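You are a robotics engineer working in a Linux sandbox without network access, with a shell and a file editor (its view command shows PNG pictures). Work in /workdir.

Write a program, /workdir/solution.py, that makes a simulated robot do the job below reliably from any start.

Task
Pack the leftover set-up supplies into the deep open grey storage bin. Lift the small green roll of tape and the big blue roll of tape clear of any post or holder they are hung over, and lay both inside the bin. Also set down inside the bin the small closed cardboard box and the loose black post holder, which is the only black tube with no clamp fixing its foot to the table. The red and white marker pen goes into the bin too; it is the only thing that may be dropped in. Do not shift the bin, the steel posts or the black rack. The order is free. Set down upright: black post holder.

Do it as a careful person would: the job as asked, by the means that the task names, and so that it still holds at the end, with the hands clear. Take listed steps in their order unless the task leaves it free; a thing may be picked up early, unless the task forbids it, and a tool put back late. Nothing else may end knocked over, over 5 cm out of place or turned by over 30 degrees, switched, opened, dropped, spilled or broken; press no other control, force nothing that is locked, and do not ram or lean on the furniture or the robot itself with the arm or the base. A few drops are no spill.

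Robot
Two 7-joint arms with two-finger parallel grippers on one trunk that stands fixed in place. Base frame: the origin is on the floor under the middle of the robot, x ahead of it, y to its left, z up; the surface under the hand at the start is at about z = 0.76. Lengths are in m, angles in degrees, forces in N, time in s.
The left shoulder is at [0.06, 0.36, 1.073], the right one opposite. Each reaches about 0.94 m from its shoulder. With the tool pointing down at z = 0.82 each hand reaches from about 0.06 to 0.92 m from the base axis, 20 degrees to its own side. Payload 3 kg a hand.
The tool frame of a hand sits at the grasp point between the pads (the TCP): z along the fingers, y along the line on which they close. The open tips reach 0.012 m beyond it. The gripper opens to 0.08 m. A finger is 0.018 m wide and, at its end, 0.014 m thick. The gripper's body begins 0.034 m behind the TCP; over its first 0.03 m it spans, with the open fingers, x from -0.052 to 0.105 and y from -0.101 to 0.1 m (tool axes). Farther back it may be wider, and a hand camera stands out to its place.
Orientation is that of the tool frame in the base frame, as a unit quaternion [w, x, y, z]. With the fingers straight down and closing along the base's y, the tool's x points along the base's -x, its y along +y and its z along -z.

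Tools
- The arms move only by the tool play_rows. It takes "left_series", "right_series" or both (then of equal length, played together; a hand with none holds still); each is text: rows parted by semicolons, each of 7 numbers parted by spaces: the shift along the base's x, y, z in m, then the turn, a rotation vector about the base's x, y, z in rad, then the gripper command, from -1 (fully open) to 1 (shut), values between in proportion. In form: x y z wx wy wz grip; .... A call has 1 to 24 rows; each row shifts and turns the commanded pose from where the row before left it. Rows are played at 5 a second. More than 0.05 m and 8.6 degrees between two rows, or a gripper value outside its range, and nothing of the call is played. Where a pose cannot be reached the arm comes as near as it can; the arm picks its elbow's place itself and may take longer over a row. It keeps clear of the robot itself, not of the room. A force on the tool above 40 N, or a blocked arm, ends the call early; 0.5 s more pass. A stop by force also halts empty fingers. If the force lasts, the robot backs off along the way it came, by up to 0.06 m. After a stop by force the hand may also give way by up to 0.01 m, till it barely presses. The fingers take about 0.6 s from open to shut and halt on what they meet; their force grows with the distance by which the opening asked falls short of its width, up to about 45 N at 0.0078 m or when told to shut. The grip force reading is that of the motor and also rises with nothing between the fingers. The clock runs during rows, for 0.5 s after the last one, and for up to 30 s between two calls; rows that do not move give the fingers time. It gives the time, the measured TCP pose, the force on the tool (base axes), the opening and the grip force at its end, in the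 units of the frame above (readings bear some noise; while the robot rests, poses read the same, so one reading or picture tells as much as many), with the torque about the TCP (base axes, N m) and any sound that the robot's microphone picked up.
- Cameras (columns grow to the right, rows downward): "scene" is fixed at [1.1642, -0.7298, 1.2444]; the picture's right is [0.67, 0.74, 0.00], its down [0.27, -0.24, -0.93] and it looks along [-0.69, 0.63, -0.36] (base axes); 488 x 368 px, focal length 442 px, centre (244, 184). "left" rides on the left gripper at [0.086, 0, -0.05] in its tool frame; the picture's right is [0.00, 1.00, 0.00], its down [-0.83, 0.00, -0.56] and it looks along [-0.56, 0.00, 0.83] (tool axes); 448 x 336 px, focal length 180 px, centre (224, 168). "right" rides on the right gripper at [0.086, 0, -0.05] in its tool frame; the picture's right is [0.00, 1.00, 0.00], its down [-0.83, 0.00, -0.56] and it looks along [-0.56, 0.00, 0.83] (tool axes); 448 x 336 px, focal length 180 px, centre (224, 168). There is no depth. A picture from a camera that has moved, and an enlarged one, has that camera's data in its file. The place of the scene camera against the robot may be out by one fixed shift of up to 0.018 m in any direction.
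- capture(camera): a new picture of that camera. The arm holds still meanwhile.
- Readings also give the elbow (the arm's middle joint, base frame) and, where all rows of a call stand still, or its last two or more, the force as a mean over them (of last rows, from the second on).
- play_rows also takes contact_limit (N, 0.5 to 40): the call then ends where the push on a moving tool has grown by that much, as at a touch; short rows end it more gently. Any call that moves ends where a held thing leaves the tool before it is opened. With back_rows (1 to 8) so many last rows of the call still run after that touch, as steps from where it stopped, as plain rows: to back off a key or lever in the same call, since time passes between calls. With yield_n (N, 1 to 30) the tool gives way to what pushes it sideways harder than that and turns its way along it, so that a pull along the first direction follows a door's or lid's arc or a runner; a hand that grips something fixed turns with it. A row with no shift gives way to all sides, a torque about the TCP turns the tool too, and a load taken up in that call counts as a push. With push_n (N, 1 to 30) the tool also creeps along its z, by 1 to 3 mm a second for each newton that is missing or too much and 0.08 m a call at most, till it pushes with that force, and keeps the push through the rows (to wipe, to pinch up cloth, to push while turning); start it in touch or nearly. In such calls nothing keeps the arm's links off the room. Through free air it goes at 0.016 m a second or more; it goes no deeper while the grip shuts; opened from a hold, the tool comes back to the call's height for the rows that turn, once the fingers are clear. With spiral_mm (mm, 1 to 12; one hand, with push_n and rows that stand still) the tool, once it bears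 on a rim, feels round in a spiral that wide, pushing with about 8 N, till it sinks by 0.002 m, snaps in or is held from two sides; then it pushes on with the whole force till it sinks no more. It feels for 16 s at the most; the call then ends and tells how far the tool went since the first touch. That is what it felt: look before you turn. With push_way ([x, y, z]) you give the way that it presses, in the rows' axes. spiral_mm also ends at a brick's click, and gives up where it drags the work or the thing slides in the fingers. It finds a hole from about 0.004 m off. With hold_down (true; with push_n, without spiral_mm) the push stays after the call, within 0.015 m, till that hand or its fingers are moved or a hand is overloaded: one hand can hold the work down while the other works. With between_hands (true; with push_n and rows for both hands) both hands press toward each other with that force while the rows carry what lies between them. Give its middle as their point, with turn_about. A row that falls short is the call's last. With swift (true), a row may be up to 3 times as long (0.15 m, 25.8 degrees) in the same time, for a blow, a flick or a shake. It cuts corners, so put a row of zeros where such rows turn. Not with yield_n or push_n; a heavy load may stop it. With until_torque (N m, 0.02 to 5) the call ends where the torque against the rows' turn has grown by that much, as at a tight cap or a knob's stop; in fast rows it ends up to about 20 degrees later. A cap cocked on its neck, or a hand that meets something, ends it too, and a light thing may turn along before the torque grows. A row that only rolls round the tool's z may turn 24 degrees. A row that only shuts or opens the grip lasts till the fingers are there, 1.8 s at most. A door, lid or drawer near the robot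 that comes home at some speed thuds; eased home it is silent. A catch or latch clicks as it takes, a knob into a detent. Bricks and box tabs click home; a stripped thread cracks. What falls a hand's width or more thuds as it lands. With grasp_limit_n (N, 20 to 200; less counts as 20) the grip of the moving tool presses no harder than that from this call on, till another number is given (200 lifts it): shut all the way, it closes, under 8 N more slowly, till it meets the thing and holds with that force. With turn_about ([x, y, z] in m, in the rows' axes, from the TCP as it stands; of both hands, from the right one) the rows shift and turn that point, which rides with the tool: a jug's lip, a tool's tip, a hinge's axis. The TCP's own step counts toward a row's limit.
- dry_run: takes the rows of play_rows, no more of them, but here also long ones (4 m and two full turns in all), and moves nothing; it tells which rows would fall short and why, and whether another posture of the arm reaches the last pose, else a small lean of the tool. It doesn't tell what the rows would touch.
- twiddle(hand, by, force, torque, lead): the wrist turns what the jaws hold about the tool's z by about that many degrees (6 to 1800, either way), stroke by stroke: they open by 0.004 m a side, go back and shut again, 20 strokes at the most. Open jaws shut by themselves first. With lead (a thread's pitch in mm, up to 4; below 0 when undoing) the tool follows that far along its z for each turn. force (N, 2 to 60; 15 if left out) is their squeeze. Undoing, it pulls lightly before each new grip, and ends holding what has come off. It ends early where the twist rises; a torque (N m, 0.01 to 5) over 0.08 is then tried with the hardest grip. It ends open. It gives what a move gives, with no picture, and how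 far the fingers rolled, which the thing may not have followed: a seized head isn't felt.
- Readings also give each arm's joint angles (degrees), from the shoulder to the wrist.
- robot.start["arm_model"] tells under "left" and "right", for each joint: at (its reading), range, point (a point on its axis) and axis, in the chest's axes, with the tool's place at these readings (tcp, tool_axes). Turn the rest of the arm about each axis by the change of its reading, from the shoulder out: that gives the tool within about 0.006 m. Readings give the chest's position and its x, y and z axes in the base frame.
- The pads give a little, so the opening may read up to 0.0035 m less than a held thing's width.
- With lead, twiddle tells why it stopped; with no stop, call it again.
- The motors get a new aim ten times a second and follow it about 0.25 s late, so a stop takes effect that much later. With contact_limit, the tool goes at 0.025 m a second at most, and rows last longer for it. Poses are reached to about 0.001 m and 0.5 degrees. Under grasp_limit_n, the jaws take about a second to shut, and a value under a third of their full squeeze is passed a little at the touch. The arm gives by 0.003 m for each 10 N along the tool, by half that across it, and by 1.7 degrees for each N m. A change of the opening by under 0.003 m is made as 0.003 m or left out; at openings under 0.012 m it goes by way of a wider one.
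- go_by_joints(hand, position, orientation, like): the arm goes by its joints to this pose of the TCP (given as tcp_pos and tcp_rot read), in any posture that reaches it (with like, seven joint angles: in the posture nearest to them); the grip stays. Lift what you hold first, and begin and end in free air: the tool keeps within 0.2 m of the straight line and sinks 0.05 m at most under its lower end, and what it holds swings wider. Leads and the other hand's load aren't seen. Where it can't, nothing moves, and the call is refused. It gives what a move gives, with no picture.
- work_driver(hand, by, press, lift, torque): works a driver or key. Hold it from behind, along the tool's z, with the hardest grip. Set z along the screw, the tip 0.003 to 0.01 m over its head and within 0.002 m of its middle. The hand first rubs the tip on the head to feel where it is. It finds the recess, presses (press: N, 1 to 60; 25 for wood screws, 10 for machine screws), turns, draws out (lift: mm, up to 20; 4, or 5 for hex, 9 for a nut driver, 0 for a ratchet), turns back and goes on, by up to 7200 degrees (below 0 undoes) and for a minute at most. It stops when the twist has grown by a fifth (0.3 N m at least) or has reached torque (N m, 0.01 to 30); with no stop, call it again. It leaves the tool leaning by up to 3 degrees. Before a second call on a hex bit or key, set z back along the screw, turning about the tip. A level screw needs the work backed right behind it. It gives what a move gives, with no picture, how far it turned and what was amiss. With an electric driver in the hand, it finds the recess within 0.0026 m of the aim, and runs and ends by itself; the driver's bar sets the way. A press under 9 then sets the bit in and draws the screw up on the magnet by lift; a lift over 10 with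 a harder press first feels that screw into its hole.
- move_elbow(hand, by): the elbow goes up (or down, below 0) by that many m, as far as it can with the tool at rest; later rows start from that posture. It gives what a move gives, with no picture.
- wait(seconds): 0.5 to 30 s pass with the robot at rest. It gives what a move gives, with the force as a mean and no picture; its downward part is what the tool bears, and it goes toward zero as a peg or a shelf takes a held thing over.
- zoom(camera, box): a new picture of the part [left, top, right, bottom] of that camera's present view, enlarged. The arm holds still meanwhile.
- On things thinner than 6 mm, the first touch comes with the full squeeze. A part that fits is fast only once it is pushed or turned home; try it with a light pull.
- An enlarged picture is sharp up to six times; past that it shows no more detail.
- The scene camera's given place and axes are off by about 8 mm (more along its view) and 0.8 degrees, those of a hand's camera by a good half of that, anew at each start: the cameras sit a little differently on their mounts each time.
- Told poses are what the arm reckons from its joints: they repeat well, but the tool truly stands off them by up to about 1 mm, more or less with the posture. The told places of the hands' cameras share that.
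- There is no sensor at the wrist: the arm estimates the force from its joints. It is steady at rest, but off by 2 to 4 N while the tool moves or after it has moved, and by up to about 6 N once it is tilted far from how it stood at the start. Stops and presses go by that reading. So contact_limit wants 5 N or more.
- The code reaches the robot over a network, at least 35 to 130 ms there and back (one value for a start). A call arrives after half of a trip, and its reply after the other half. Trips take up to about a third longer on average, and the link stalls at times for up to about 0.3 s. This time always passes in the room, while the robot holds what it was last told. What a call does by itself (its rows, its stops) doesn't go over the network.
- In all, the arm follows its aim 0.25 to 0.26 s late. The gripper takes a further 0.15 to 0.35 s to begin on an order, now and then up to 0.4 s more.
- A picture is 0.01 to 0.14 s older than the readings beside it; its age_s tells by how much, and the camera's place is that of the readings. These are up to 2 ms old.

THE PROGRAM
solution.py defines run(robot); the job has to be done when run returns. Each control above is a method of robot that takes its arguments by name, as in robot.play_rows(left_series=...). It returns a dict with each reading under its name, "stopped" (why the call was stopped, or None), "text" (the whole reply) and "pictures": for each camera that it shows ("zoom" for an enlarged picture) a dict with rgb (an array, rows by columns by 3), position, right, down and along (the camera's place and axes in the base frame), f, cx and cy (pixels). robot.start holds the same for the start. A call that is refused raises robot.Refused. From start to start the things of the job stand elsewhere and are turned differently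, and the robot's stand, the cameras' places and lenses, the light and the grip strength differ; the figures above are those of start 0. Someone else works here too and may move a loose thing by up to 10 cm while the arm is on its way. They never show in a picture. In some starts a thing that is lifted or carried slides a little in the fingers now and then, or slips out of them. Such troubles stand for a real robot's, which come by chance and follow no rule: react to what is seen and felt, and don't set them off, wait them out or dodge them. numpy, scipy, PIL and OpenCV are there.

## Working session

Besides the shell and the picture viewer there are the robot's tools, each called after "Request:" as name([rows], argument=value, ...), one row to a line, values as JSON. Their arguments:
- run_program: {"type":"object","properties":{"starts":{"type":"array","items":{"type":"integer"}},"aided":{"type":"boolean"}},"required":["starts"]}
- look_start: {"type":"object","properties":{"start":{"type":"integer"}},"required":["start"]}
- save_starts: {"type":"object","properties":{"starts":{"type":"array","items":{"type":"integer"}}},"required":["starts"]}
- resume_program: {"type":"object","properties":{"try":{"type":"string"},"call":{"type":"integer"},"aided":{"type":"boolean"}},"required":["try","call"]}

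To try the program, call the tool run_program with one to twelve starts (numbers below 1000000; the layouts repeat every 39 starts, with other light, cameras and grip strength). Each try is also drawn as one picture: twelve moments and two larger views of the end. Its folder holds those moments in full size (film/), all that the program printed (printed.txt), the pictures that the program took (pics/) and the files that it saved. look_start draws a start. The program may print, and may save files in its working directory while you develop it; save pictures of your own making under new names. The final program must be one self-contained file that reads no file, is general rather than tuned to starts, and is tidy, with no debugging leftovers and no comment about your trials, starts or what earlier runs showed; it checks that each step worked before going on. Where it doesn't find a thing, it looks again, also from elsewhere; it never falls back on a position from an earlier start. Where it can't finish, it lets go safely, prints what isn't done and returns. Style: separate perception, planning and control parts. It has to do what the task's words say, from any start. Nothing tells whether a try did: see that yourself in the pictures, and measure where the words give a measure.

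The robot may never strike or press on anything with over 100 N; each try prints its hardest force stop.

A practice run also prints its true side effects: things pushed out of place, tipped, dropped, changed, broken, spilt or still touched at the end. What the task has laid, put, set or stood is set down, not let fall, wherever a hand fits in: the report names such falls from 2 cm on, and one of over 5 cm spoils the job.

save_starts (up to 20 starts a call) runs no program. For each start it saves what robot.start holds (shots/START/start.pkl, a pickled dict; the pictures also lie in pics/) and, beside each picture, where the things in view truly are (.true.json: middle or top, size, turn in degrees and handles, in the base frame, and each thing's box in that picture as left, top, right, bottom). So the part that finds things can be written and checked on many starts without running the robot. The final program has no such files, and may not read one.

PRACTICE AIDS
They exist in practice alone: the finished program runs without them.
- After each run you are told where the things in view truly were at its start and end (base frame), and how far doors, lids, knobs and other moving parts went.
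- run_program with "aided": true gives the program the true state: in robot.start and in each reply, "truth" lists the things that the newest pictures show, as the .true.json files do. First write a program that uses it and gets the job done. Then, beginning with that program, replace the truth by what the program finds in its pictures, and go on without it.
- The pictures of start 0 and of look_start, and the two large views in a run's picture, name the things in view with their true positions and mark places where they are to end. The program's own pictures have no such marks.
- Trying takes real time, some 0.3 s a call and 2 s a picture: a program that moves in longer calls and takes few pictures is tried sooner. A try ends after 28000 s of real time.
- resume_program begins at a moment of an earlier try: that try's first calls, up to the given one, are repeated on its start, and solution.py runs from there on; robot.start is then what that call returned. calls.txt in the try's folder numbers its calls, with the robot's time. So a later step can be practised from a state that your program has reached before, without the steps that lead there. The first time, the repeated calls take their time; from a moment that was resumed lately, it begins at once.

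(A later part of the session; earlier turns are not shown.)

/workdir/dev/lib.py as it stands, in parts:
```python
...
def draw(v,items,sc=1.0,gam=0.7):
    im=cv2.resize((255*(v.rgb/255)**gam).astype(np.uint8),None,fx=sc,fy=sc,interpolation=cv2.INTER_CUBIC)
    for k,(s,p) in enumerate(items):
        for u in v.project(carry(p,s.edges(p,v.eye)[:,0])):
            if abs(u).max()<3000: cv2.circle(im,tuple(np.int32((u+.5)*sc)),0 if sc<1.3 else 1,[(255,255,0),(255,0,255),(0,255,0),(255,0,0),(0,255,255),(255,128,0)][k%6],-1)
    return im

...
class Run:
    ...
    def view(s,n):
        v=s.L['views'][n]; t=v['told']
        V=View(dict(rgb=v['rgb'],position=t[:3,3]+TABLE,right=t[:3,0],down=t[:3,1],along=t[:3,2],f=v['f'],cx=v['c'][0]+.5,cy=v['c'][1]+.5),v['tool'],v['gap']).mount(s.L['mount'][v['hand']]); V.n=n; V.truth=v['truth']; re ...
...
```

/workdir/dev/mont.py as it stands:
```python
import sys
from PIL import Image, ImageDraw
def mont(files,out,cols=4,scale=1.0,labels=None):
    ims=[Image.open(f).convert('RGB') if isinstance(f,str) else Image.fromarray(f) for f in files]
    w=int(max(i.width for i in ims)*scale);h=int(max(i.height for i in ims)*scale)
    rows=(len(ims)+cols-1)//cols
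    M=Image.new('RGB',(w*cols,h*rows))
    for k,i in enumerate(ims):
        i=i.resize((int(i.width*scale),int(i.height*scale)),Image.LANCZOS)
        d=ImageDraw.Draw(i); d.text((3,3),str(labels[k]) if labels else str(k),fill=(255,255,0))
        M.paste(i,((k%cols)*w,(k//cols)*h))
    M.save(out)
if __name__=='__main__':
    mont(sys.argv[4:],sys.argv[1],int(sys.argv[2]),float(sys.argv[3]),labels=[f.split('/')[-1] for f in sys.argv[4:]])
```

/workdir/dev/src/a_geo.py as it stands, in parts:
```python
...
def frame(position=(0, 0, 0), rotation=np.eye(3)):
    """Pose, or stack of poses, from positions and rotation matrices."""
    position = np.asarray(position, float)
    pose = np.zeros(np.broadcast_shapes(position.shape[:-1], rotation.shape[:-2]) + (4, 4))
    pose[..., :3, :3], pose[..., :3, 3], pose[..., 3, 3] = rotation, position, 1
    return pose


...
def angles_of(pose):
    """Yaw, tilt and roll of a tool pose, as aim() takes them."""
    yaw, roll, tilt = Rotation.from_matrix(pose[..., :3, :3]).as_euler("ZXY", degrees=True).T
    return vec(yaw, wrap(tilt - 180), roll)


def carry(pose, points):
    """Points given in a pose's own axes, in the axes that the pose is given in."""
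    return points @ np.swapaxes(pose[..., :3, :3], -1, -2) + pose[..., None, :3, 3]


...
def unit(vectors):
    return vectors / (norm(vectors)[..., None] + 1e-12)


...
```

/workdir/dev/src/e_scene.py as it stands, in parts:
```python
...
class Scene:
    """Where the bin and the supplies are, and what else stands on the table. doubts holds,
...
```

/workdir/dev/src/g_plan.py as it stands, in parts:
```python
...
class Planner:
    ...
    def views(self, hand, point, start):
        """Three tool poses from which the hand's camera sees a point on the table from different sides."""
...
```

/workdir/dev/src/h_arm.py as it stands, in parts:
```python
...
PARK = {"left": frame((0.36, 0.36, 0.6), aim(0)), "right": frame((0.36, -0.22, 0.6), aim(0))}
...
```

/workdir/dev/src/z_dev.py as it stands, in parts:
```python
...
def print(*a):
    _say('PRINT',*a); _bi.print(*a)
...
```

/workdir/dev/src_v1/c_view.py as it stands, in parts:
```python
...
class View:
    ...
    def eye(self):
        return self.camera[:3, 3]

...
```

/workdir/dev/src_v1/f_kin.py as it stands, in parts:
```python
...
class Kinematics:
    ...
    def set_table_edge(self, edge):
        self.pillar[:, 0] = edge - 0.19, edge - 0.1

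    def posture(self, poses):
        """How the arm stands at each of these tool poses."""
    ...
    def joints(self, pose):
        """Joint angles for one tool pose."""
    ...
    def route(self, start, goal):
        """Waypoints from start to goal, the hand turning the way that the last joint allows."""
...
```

```bash
cd /workdir/dev && grep -v "   search" ../runs/015_start25/log.txt | cut -c1-200 | sed -n '/SETTLED blue/,/PICK marker/p'; head -c 600 ../runs/015_start25/calls.txt; cat > r6.py <<'E'
from lib import *
R=Run('015_start10'); ims=[]
for n in (23,33,34,36,61,72,83,84):
    ims.append(draw(R.view(n),[]))
mont(ims,'v/a.png',4,1.0,labels=(23,33,34,36,61,72,83,84))
E
python r6.py
```

```text
[206 328s  59c] SETTLED blue tape [51, 52, 53] 1.45 [0.008, 0.034, 0.017] err [-0.6, -0.7, 0.8]  tilt 0/0 doubts []
[226 358s  60c]    confirm box [54, 55, 56] 1.27 err [-0.2, -0.2, 0.0] yaw 0.2 tilt 0/0
[226 358s  61c] PICK box right 12.4 cramped [0.616, -0.233, 0.044] [96.0, 22.0, 0.0]
[226 358s  61c] DRAG box left 5.3 [0.616, -0.233, 0.065] [-30.0, -10.0, 0.0] [-0.1, 0.0, 0.0]
[232 366s  61c] TEXT the right upper arm leant on something, up to 8 N chest position: [-0.0003, -0.0
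[233 369s  61c] TEXT the right upper arm leant on something, up to 8 N chest position: [-0.0001, -0.0
[242 383s  61c]    confirm box [57] 1.13 err [0.1, -0.4, 0.0] yaw -0.1 tilt 0/0
[244 386s  61c]    confirm box [58] 0.98 err [0.5, 0.0, 0.0] yaw 0.3 tilt 0/0
[255 407s  61c] STOP go_by_joints stopped (right hand): the arm was blocked; the commanded pose is now the measured one [1.3, -0.7, -0.8]
[255 407s  61c] TEXT ] the right forearm leant on something, up to 24 N chest position: [0.0, -0.0002
[255 407s  61c] PRINT box: stopped (right hand): the arm was blocked; the commanded pose is now the measured one
[256 409s  62c] STOP go_by_joints stopped (right hand): the arm was blocked (forearm on something outside); the commanded pose is now the measur [1.3, 0.3, 0.7]
[256 409s  62c] TEXT ] the right forearm leant on something, up to 24 N chest position: [-0.0001, -0.
[256 409s  62c] PRINT box: stopped (right hand): the arm was blocked (forearm on something outside); the commanded pose is now the measured one
[257 410s  62c] STOP go_by_joints stopped (right hand): the arm was blocked (forearm on something outside); the commanded pose is now the measur [0.9, 0.9, -0.3]
[257 410s  62c] TEXT ] the right forearm leant on something, up to 29 N chest position: [0.0, -0.0001
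[257 410s  62c] PRINT box: stopped (right hand): the arm was blocked (forearm on something outside); the commanded pose is now the measured one
[258 412s  62c] STOP go_by_joints stopped (right hand): the arm was blocked (forearm on something outside); the commanded pose is now the measur [1.2, 1.2, -0.4]
[258 412s  62c] TEXT ] the right forearm leant on something, up to 23 N chest position: [0.0, -0.0001
[258 412s  62c] PRINT box: stopped (right hand): the arm was blocked (forearm on something outside); the commanded pose is now the measured one
[259 414s  62c] STOP go_by_joints stopped (right hand): the arm was blocked (forearm on something outside); the commanded pose is now the measur [-0.1, 0.1, -2.2]
[259 414s  62c] TEXT ] the right forearm leant on something, up to 42 N chest position: [0.0, -0.0002
[259 414s  62c] PRINT box: stopped (right hand): the arm was blocked (forearm on something outside); the commanded pose is now the measured one
[271 430s  62c]    confirm marker pen [59, 60, 61] 1.13 err [0.6, 0.2, -0.2] yaw 0.3 tilt 0/0
[271 430s  65c] PICK marker pen left 4.1  [0.567, 0.459, 0.014] [-74.0, -0.0, 0.0]
1 1.3 s go_by_joints
2 2.2 s go_by_joints
3 3.1 s go_by_joints
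4 4.1 s go_by_joints
5 5.7 s go_by_joints
6 7.1 s go_by_joints
7 9.0 s go_by_joints
8 9.1 s capture
9 10.8 s go_by_joints
10 10.9 s capture
11 13.3 s go_by_joints
12 13.4 s capture
13 17.0 s go_by_joints
14 17.0 s capture
15 19.0 s go_by_joints
16 19.1 s capture
17 21.3 s go_by_joints
18 21.4 s capture
19 23.3 s go_by_joints
20 25.2 s go_by_joints
21 26.7 s go_by_joints
22 27.8 s go_by_joints
23 28.8 s go_by_joints
24 29.6 s go_by_joints
25 29.7 s capture
26 32.3 s go_by_joints
27 32.4 s capture
28 35.6 s go_by_joints
29 35.6 s cap
```

View /workdir/dev/v/a.png

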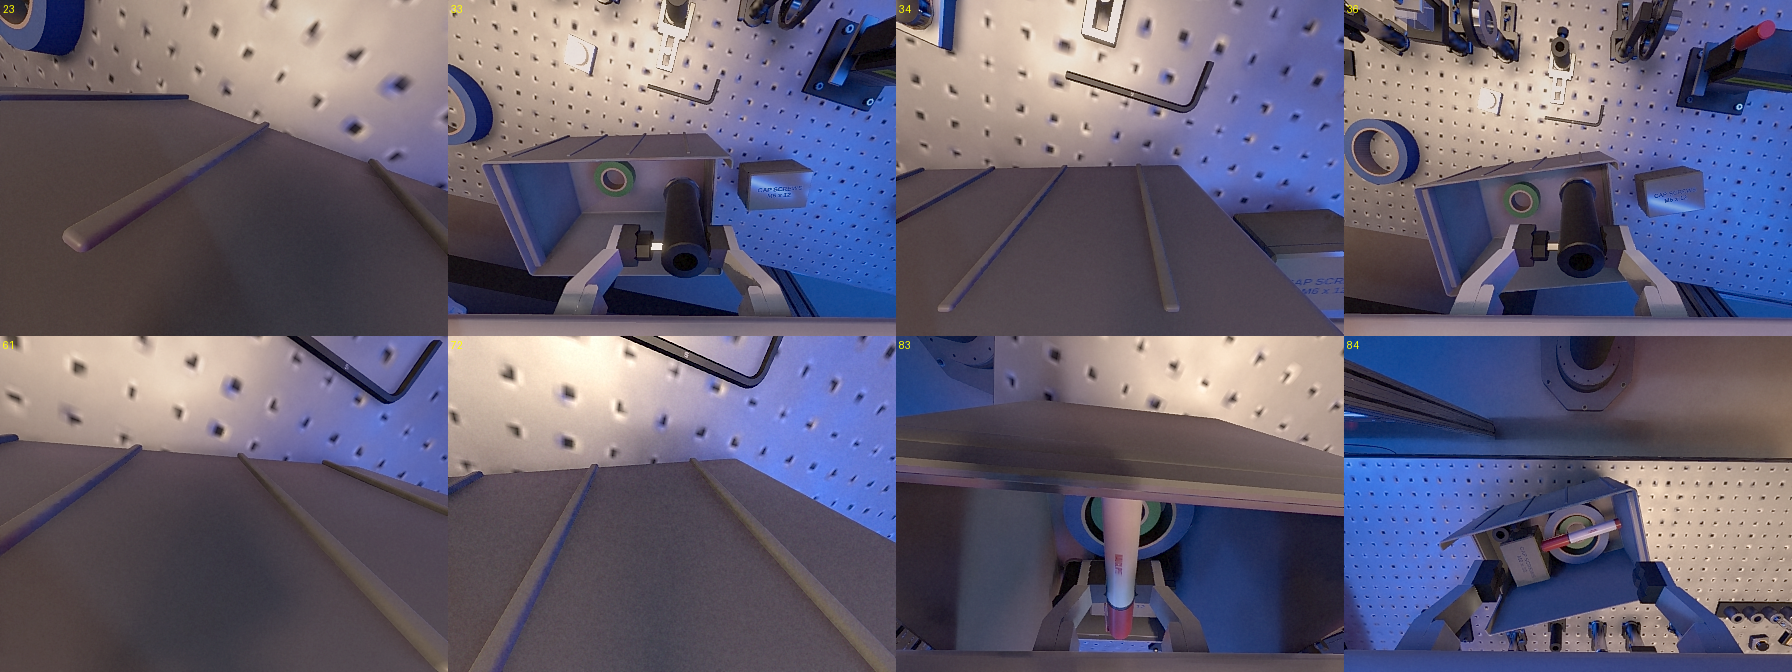

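```bash
cd /workdir/dev && sed -n '226,258p' ../runs/015_start25/calls.txt | tr '\n' ';'; echo; cat > k5.py <<'E'
from lib import *
R=Run('015_start25'); K=R.K['right']; K.set_table_edge(0.36); P=Planner(Scene(),R.K)
print(K.model['axis'].round(2),K.points.round(3),K.model['at'])
def links(K,q):
    turns=unit(K.model['axis'])*np.radians(q-K.model['at'])[:,None]; L=[np.eye(4)]
    for p,r in zip(K.points,Rotation.from_rotvec(turns).as_matrix()): L.append(L[-1]@frame(p-r@p,r))
    return np.array([carry(L[i],K.points[i:i+1])[0] for i in range(7)]),np.array([L[i][:3,:3]@K.model['axis'][i] for i in range(7)])
def show(a,b):
    for w in K.route(a,b):
        q=K.joints(w); p,ax=links(K,q); ps=K.posture(w)
        print('  ',w[:3,3].round(2),angles_of(w).round(),'q',q.round(),'room %.3f'%ps.room,'elbow',p[3].round(2),ax[3].round(2),'wrist',p[5].round(2),ax[5].round(2))
v=R.view(56); print('park from',v.tool[:3,3]); show(v.tool,PARK['right'])
t=P.views('right',np.array([0.516,-0.233,0]),PARK['right']); print('views'); a=PARK['right']
for b in t: show(a,b); a=b; print()
E
python k5.py
```

```text
226 357.6 s capture;227 360.8 s go_by_joints;228 362.0 s go_by_joints;229 363.1 s go_by_joints;230 364.3 s go_by_joints;231 365.4 s go_by_joints;232 366.5 s go_by_joints;233 368.6 s go_by_joints;234 370.9 s go_by_joints;235 372.5 s play_rows;236 373.9 s go_by_joints;237 375.2 s go_by_joints;238 376.7 s go_by_joints;239 378.7 s go_by_joints;240 380.0 s play_rows;241 383.2 s play_rows;242 383.2 s capture;243 385.6 s play_rows;244 385.6 s capture;245 386.6 s play_rows;246 387.3 s play_rows;247 391.9 s play_rows;248 393.6 s play_rows;249 395.6 s play_rows;250 398.0 s go_by_joints;251 399.4 s go_by_joints;252 400.6 s go_by_joints;253 402.1 s go_by_joints;254 404.4 s go_by_joints;255 406.8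 s go_by_joints;256 408.6 s go_by_joints;257 410.3 s go_by_joints;258 412.1 s go_by_joints;
[[ 0.    0.    1.  ]
 [-0.28  0.96  0.  ]
 [ 0.23  0.07  0.97]
 [-0.28  0.96  0.  ]
 [ 0.9   0.27 -0.33]
 [-0.29  0.96 -0.  ]
 [-0.   -0.   -1.  ]] [[ 0.06  -0.36   0.313]
 [ 0.06  -0.36   0.313]
 [ 0.134 -0.339  0.62 ]
 [ 0.211 -0.316  0.599]
 [ 0.584 -0.205  0.549]
 [ 0.584 -0.205  0.549]
 [ 0.668 -0.18   0.442]] [16.09 14.1   0.47 95.38 -0.14 70.54 16.62]
park from [ 0.6793 -0.2339  0.2301]
   [ 0.65 -0.14  0.26] [165.  16.   0.] q [  35.   12.  -14.  116.  -11.   41. -135.] room 0.030 elbow [ 0.19 -0.29  0.61] [-0.37  0.93 -0.05] wrist [ 0.52 -0.17  0.44] [-0.46  0.86 -0.2 ]
   [ 0.63 -0.11  0.29] [150.  15.   0.] q [  35.    9.   -9.  112.  -14.   51. -115.] room 0.031 elbow [ 0.17 -0.3   0.61] [-0.44  0.9  -0.03] wrist [ 0.51 -0.13  0.48] [-0.54  0.81 -0.23]
   [ 0.6  -0.11  0.32] [135.  13.   0.] q [  35.    6.   -7.  111.  -14.   60. -100.] room 0.023 elbow [ 0.16 -0.3   0.62] [-0.47  0.88 -0.01] wrist [ 0.49 -0.13  0.52] [-0.55  0.8  -0.23]
   [ 0.57 -0.08  0.35] [120.  12.   0.] q [ 35.   5.  -3. 106. -12.  70. -83.] room 0.029 elbow [ 0.15 -0.3   0.62] [-0.53  0.85 -0.  ] wrist [ 0.48 -0.09  0.56] [-0.58  0.79 -0.2 ]
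   [ 0.55 -0.08  0.38] [105.  10.   0.] q [ 35.   2.  -2. 105. -10.  77. -69.] room 0.022 elbow [ 0.14 -0.31  0.63] [-0.55  0.84 -0.  ] wrist [ 0.47 -0.09  0.59] [-0.58  0.8  -0.17]
   [ 0.52 -0.08  0.42] [90.  9.  0.] q [ 35.  -1.  -1. 103.  -7.  83. -54.] room 0.015 elbow [ 0.12 -0.32  0.63] [-0.56  0.83  0.  ] wrist [ 0.45 -0.1   0.63] [-0.58  0.8  -0.13]
   [ 0.47 -0.22  0.48] [60.  6.  0.] q [ 35. -21. -12. 115.  -8.  90. -36.] room 0.046 elbow [ 0.04 -0.4   0.64] [-0.4   0.91  0.07] wrist [ 0.4  -0.24  0.69] [-0.41  0.91 -0.06]
   [ 0.36 -0.22  0.6 ] [-0.  0.  0.] q [ 35. -33.  -6. 107.  -3. 106.  29.] room 0.028 elbow [-0.02 -0.43  0.62] [-0.5   0.86  0.06] wrist [ 0.28 -0.26  0.81] [-0.49  0.87 -0.  ]
views
   [ 0.43 -0.2   0.42] [-40.   9.   0.] q [ 35. -26. -12. 128.   3.  81.  63.] room 0.034 elbow [ 0.02 -0.41  0.63] [-0.4   0.91  0.09] wrist [ 0.38 -0.25  0.63] [-0.39  0.91  0.14]
   [ 0.5  -0.17  0.23] [-80.  18.   0.] q [ 35.  -6. -16. 139.  23.  46.  83.] room -0.011 elbow [ 0.11 -0.35  0.64] [-0.32  0.95  0.03] wrist [ 0.43 -0.24  0.43] [-0.04  0.95  0.31]

   [ 0.49 -0.21  0.23] [-30.  13.   0.] q [ 35.  -6. -19. 136.   9.  58.  41.] room -0.012 elbow [ 0.11 -0.36  0.64] [-0.28  0.96  0.03] wrist [ 0.44 -0.25  0.45] [-0.18  0.97  0.15]
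   [ 0.47 -0.25  0.23] [20.  8.  0.] q [ 35. -12. -20. 142.  -5.  57.  -1.] room 0.008 elbow [ 0.09 -0.38  0.64] [-0.27  0.96  0.07] wrist [ 0.41 -0.27  0.45] [-0.33  0.94 -0.  ]

   [ 0.47 -0.1   0.23] [38.  9.  0.] q [ 35.   0.  -2. 129.  -1.  60.  -4.] room 0.016 elbow [ 0.13 -0.31  0.63] [-0.54  0.84 -0.  ] wrist [ 0.42 -0.12  0.45] [-0.55  0.83 -0.01]
   [ 0.47 -0.09  0.23] [55. 10.  0.] q [ 35.   1.  -1. 128.  -4.  61. -18.] room 0.020 elbow [ 0.13 -0.31  0.63] [-0.56  0.83 -0.  ] wrist [ 0.42 -0.11  0.45] [-0.6   0.8  -0.06]
   [ 0.47 -0.12  0.23] [72. 12.  0.] q [ 35.  -1.  -2. 131.  -9.  59. -35.] room 0.012 elbow [ 0.12 -0.32  0.63] [-0.54  0.84  0.  ] wrist [ 0.42 -0.13  0.45] [-0.62  0.78 -0.12]
   [ 0.47 -0.12  0.23] [90. 13.  0.] q [ 35.  -1.  -1. 132. -13.  58. -48.] room 0.013 elbow [ 0.12 -0.32  0.63] [-0.56  0.83  0.  ] wrist [ 0.41 -0.13  0.44] [-0.66  0.73 -0.17]
   [ 0.48 -0.11  0.23] [108.  14.   0.] q [ 35.  -2.  -0. 134. -17.  54. -62.] room 0.013 elbow [ 0.12 -0.32  0.63] [-0.57  0.82  0.  ] wrist [ 0.4  -0.12  0.44] [-0.7   0.68 -0.22]
   [ 0.48 -0.22  0.23] [160.  18.   0.] q [  35.  -16.  -16.  153.  -30.   32. -116.] room 0.027 elbow [ 0.06 -0.39  0.64] [-0.34  0.94  0.08] wrist [ 0.36 -0.26  0.41] [-0.65  0.71 -0.28]
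```

View /workdir/runs/015_start25/film.png

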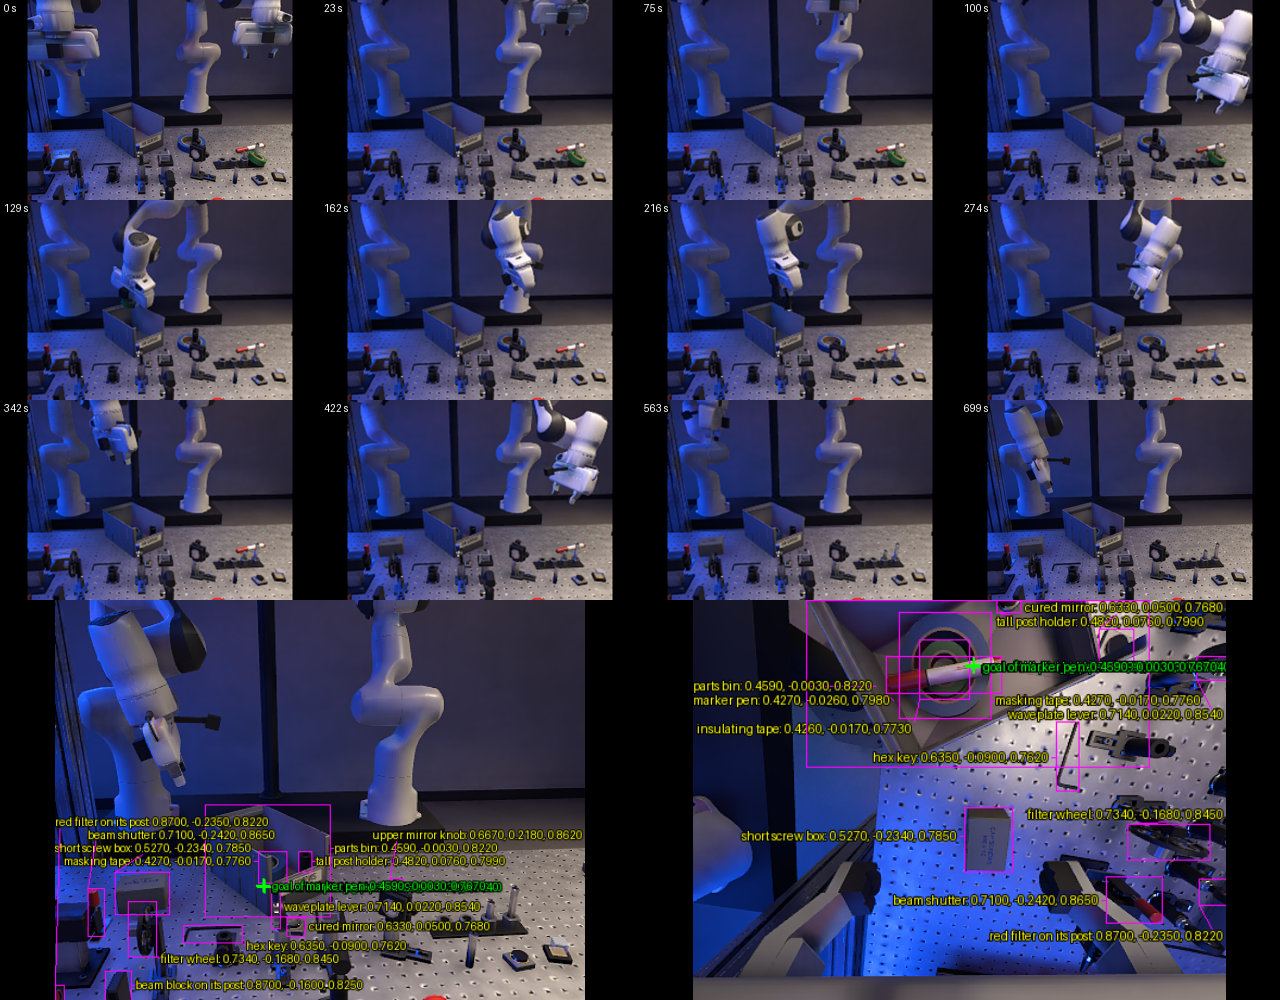

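```bash
cd /workdir/dev; wc -l src/*.py; cat build.sh; cat src/a_geo.py src/b_shapes.py
```

```text
  114 src/a_geo.py
  208 src/b_shapes.py
  220 src/c_view.py
  191 src/d_find.py
  118 src/e_scene.py
  109 src/f_kin.py
  305 src/g_plan.py
  129 src/h_arm.py
  212 src/i_job.py
   17 src/s_survey.py
   76 src/z_dev.py
 1699 total
#!/bin/sh
# build.sh [dev]
cd /workdir/dev
if [ "$1" = dev ]; then cat src/[a-i]_*.py src/z_dev.py > ../solution.py; else cat src/[a-i]_*.py > ../solution.py; fi
python -m py_compile ../solution.py && wc -l ../solution.py
"""Packs two rolls of tape, a post holder, a box and a marker pen into a storage bin.

Parts: geometry and models, perception, planning, control.
Poses are 4x4 matrices in the base frame, with heights counted from the table top.
Lengths are in metres and angles in degrees.
"""
from contextlib import contextmanager
from dataclasses import dataclass, field
from functools import cache, cached_property, partial

import cv2
import numpy as np
from scipy import ndimage
from scipy.optimize import least_squares
from scipy.spatial.transform import Rotation

TABLE = np.array([0.0, 0.0, 0.76])
UP = np.array([0.0, 0.0, 1.0])
SIDE = {"left": 1, "right": -1}


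# ======================================================================================
# Geometry
# ======================================================================================

def frame(position=(0, 0, 0), rotation=np.eye(3)):
    """Pose, or stack of poses, from positions and rotation matrices."""
    position = np.asarray(position, float)
    pose = np.zeros(np.broadcast_shapes(position.shape[:-1], rotation.shape[:-2]) + (4, 4))
    pose[..., :3, :3], pose[..., :3, 3], pose[..., 3, 3] = rotation, position, 1
    return pose


def vec(*parts):
    return np.stack(np.broadcast_arrays(*parts), -1).astype(float)


def grid(*axes):
    """Every combination of the given values, one flat array for each axis."""
    return [a.ravel() for a in np.meshgrid(*axes, indexing="ij")]


def turned(yaw=0, about_x=0, about_y=0):
    return Rotation.from_euler("ZXY", vec(yaw, about_x, about_y), degrees=True).as_matrix()


def aim(yaw, tilt=0, roll=0):
    """Tool rotation: fingers down, tilt raising the camera, roll raising the +y finger."""
    return turned(yaw, roll, np.add(tilt, 180))


def angles_of(pose):
    """Yaw, tilt and roll of a tool pose, as aim() takes them."""
    yaw, roll, tilt = Rotation.from_matrix(pose[..., :3, :3]).as_euler("ZXY", degrees=True).T
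    return vec(yaw, wrap(tilt - 180), roll)


def carry(pose, points):
    """Points given in a pose's own axes, in the axes that the pose is given in."""
    return points @ np.swapaxes(pose[..., :3, :3], -1, -2) + pose[..., None, :3, 3]


def shifted(pose, by):
    return frame(pose[..., :3, 3] + by, pose[..., :3, :3])


def at_height(pose, height):
    return shifted(pose, UP * (height - pose[..., 2:3, 3]))


def nudged(pose, twist):
    """A pose shifted by the first three numbers and turned about its origin by a rotation vector."""
    return frame(pose[:3, 3] + twist[..., :3], Rotation.from_rotvec(twist[..., 3:]).as_matrix() @ pose[:3, :3])


def twist_to(goal, pose):
    """The six numbers by which a pose has to be nudged to come to a goal."""
    return np.r_[goal[:3, 3] - pose[:3, 3], Rotation.from_matrix(goal[:3, :3] @ pose[:3, :3].T).as_rotvec()]


def apart(first, second):
    """How far two poses of a thing differ: the larger shift of two points on its z axis."""
    return norm(carry(first - second, vec(0, 0, [-0.04, 0.04]))).max()


def inverse(pose):
    return np.linalg.inv(pose)


def wrap(value, period=360):
    return (value + period / 2) % period - period / 2


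def norm(vectors):
    return np.linalg.norm(vectors, axis=-1)


def dot(first, second):
    return np.sum(first * second, -1)


def unit(vectors):
    return vectors / (norm(vectors)[..., None] + 1e-12)


def slant(axis):
    """Angle between an axis and the vertical."""
    return np.degrees(np.arccos(np.clip(np.abs(axis[..., 2]), 0, 1)))


def heading(axis):
    return np.degrees(np.arctan2(axis[..., 1], axis[..., 0]))


# ======================================================================================
# Models of the things
# ======================================================================================

def polyline(*corners, step=0.005):
    """Points along straight edges, each as position and direction."""
    corners = np.array(corners, float)
    pieces = []
    for first, last in zip(corners, corners[1:]):
        count = int(norm(last - first) / step) + 1
        points = first + (np.arange(count)[:, None] + 0.5) / count * (last - first)
        pieces.append(np.stack([points, np.broadcast_to(unit(last - first), points.shape)], 1))
    return np.vstack(pieces)


def circle(radius, height, step=0.004):
    angle = np.linspace(0, 2 * np.pi, int(2 * np.pi * radius / step) + 6, endpoint=False)
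    cosine, sine = np.cos(angle), np.sin(angle)
    return np.stack([vec(radius * cosine, radius * sine, height), vec(-sine, cosine, 0)], 1)


def move_edges(pose, edges):
    return np.stack([carry(pose, edges[:, 0]), edges[:, 1] @ pose[:3, :3].T], 1)


class Block:
    def __init__(self, x, y, z):
        self.low, self.high = np.array([x, y, z], float).T

    def contains(self, points, grow=0.0):
        return ((points >= self.low - grow) & (points <= self.high + grow)).all(-1)

    def corners(self):
        return vec(*grid(*zip(self.low, self.high)))

    def edges(self, eye):
        corners = self.corners()
        return np.vstack([polyline(corners[i], corners[i | bit]) for i in range(8) for bit in (1, 2, 4) if not i & bit])


class Tube:
    """A rod or tube along the z axis of its pose; rings are further circles on its ends."""

    def __init__(self, radius, ends, bore=0.0, rings=(), pose=np.eye(4)):
        self.radius, self.ends, self.bore, self.pose = radius, ends, bore, pose
        self.radii = [r for r in (radius, bore, *rings) if r]

    def contains(self, points, grow=0.0):
        local = (points - self.pose[:3, 3]) @ self.pose[:3, :3]
        radial, along = norm(local[..., :2]), local[..., 2]
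        solid = (radial <= self.radius + grow) & (along >= self.ends[0] - grow) & (along <= self.ends[1] + grow)
        return solid & (radial >= self.bore - grow) if self.bore else solid

    def corners(self):
        return carry(self.pose, np.vstack([circle(self.radius, end)[:, 0] for end in self.ends]))

    def edges(self, eye):
        eye = (eye - self.pose[:3, 3]) @ self.pose[:3, :3]
        edges = [circle(radius, end) for radius in self.radii for end in self.ends]
        if norm(eye[:2]) > self.radius:
            grazing = np.arctan2(eye[1], eye[0]) + np.array([-1, 1]) * np.arccos(self.radius / norm(eye[:2]))
            edges += [polyline(*vec(self.radius * np.cos(a), self.radius * np.sin(a), self.ends), step=0.004)
                      for a in grazing]
        return move_edges(self.pose, np.vstack(edges))


@dataclass(eq=False)
class Shape:
    """A rigid thing. paint: points of it that show a colour; rests: its poses on a level top,
    each with the yaw after which it looks the same; lines: its edges, if not those of its parts;
    bevel: how far inside its sides its edges show."""
    name: str
    parts: list
    paint: list = field(default_factory=list)
    rests: list = field(default_factory=list)
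    lines: np.ndarray = None
    bevel: float = 0.0

    def contains(self, points, grow=0.0):
        return np.any([part.contains(points, grow) for part in self.parts], 0)

    @cached_property
    def corners(self):
        return np.vstack([part.corners() for part in self.parts])

    @cached_property
    def skin(self):
        """Points about 2 mm apart all over the surface."""
        points = []
        for part in self.parts:
            low, high = part.corners().min(0), part.corners().max(0)
            box = vec(*grid(*[np.linspace(a, b, int((b - a) / 0.002) + 2) for a, b in zip(low, high)]))
            points += [box[part.contains(box, 3e-4) & ~part.contains(box, -0.0015)], part.corners()]
        return np.vstack(points)

    @cached_property
    def probes(self):
        """Fewer points, dense only along the edges."""
        return np.vstack([self.skin[::11], self.corners, *[part.edges(UP)[:, 0] for part in self.parts]])

    def level(self, pose):
        """The smallest turn that brings the thing from this pose to the attitude in which it is packed."""
        axes = pose[:3, :3].T
        if self is MARKER:
            top = unit(UP - axes[2] * axes[2, 2])
        else:
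            top = axes[np.argmax(np.abs(axes[:, 2]))] if self is BOX else axes[2]
            top = top if self is HOLDER or top[2] > 0 else -top
        return Rotation.from_rotvec(unit(np.cross(top, UP)) * np.arccos(min(top[2], 1))).as_matrix()

    def hides(self, points, eye):
        """Which of these points it covers from an eye, both given in its own axes."""
        steps = np.r_[np.arange(0.001, 0.04, 0.001), np.arange(0.04, 0.2, 0.002)]
        return self.contains(points[:, None] + unit(eye - points)[:, None] * steps[:, None], -2e-4).any(1)

    def edges(self, pose, eye):
        """The edges that show from an eye, in the thing's own axes."""
        eye = (eye - pose[:3, 3]) @ pose[:3, :3]
        edges = np.vstack([part.edges(eye) for part in self.parts]) if self.lines is None else self.lines
        edges = edges[np.abs(dot(edges[:, 1], unit(eye - edges[:, 0]))) < 0.95]
        edges = edges[~self.hides(edges[:, 0], eye)]
        edges[:, 0, :2] *= 1 - self.bevel / self.corners[:, :2].max(0)
        return edges


def rest(height, period, about_x=0, about_y=0):
    return frame((0, 0, height), turned(0, about_x, about_y)), period


def tape(name, colour, radius, bore, core, width):
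    face = circle((radius + core) / 2, 0, step=0.012)[:, 0]
    return Shape(name, [Tube(radius, (-width / 2, width / 2), bore, [core])],
                 [(colour, face + UP * width / 2)], [rest(width / 2, 0)])


def bin_shape():
    """The origin is under the middle; x runs across it, and y from the low front wall to the back."""
    half, long, high, sill = 0.075, 0.1175, 0.125, 0.069
    parts = [Block((-0.069, 0.069), (-0.11, 0.11), (0, BIN_FLOOR)),
             Block((-half, half), (0.112, long), (0, high)), Block((-half, half), (-long, -0.112), (0, sill))]
    lines = [polyline((-half, -long, high), (-half, long, high), (half, long, high), (half, -long, high)),
             polyline((-0.072, -0.112, high), (-0.072, 0.11, high)), polyline((0.072, -0.112, high), (0.072, 0.11, high)),
             polyline((-0.062, -long, sill), (0.062, -long, sill))]
    for x, y, z in ((0.069, 0.11, BIN_FLOOR), (0.072, 0.1135, 0)):
        lines.append(polyline((-x, -y, z), (-x, y, z), (x, y, z), (x, -y, z), (-x, -y, z), step=0.01))
    for side in (-1, 1):
        parts += [Block(sorted((side * 0.0712, side * half)), (-long, long), (0.04, high)),
                  Block(sorted((side * 0.0695, side * 0.0725)), (-0.113, 0.113), (0, 0.04)),
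                  Block(sorted((side * 0.063, side * half)), (-long, -0.112), (sill, high))]
        lines += [polyline((side * 0.072, end * 0.1135, 0), (side * half, end * long, high), step=0.01) for end in (-1, 1)]
    floor = vec(*grid([-0.055, 0, 0.055], np.linspace(-0.095, 0.095, 5), BIN_FLOOR))
    return Shape("bin", parts, [("solid", floor)], [rest(0, 360)], np.vstack(lines))


BIN_FLOOR = 0.004
BIN = bin_shape()
BLUE = tape("blue tape", "blue", 0.056, 0.038, 0.041, 0.025)
GREEN = tape("green tape", "green", 0.031, 0.0165, 0.019, 0.019)
GREEN.rests.append(rest(0.024, 360, about_x=20))
BOX = Shape("box", [Block((-0.0425, 0.0425), (-0.03, 0.03), (-0.025, 0.025))],
            [("card", vec(*grid([-0.034, 0, 0.034], [-0.022, 0, 0.022], [0.025])))],
            [rest(0.025, 180), rest(0.03, 180, about_x=90), rest(0.0425, 180, about_y=90)], bevel=0.0012)
HOLDER = Shape("post holder",
               [Tube(0.0122, (-0.03, 0.035), 0.0063), Tube(0.016, (-0.035, -0.03)),
                Tube(0.008, (0.017, 0.027), pose=frame((0, 0, 0.023), turned(about_y=90)))],
               [("black", np.vstack([circle(0.007, z, 0.02)[::2, 0] for z in (0, 0.017, 0.035)] + [vec([0.02, 0.023], 0, 0.023)]))],
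               [rest(0.035, 360), (frame((0, 0, 0.0142), turned(0, 0, 93) @ turned(100)), 360),
                (frame((0, 0, 0.0142), turned(0, 0, 93) @ turned(-100)), 360)])
MARKER = Shape("marker pen",
               [Tube(0.0083, (-0.0675, -0.06)), Tube(0.0083, (-0.06, 0.02)), Tube(0.0088, (0.02, 0.0675))],
               [("red", vec(0, 0, np.r_[-0.064, np.linspace(0.028, 0.062, 5)])),
                ("white", vec(0, 0, np.linspace(-0.052, 0.012, 6)))],
               [rest(0.0088, 360, about_y=90)])


POST = Shape("post", [Tube(0.007, (0, 0.088))])


def prism(first, second):
    """Points on the solid between two sets of 2 x 2 corners: dense on its edges, sparse on its faces."""
    corners = np.array([first, second], float).reshape(2, 2, 2, 3)
    last = np.array([int(norm(np.diff(corners, axis=axis)).max() / 0.004) + 1 for axis in range(3)])
    index = np.indices(last + 1).reshape(3, -1).T
    ends = (index == 0) | (index == last)
    keep = (ends.sum(1) >= 2) | (ends.any(1) & (ends | (index % 2 == 0) & (index.sum(1, keepdims=True) % 4 < 2)).all(1))
    return vec(*[ndimage.map_coordinates(corners[..., k], (index[keep] / last).T, order=1) for k in range(3)])


def slab(x, y, z):
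    return vec(*grid(x, y, z))


@cache
def hand_points(gap):
    """Points on the hand in its tool axes: fingers, body, camera with its bracket, and wrist."""
    near, waist = gap / 2, slab([-0.024, 0.024], [-0.102, 0.102], -0.044)
    knuckle = slab([-0.0105, 0.0105], [near, near + 0.026], -0.024)
    finger = np.vstack([prism(slab([-0.009, 0.009], [near, near + 0.014], 0.012), knuckle), knuckle - 0.01 * UP])
    camera_x, camera_z = [0.097, 0.1105, 0.078, 0.091], [-0.0495, -0.0685, -0.063, -0.082]
    return np.vstack([
        finger, finger * (1, -1, 1),
        prism(slab([-0.021, 0.021], [-0.096, 0.096], -0.034), waist),
        prism(waist, slab([-0.033, 0.033], [-0.102, 0.102], -0.11)),
        prism(slab([-0.052, -0.03], [-0.017, 0.017], -0.046), slab([-0.052, -0.03], [-0.017, 0.017], -0.084)),
        prism(slab([-0.04, 0.04], [-0.09, 0], -0.1), slab([-0.04, 0.04], [-0.09, 0], -0.14))[::2],
        prism(vec(camera_x, -0.013, camera_z), vec(camera_x, 0.013, camera_z)),
        *[np.linspace((0.03, y, -0.0895), (0.083, y, -0.068), 30) for y in (-0.005, 0.005)],
        *[circle(0.045, z, 0.007)[:, 0] for z in np.arange(-0.1, -0.22, -0.015)]])
```

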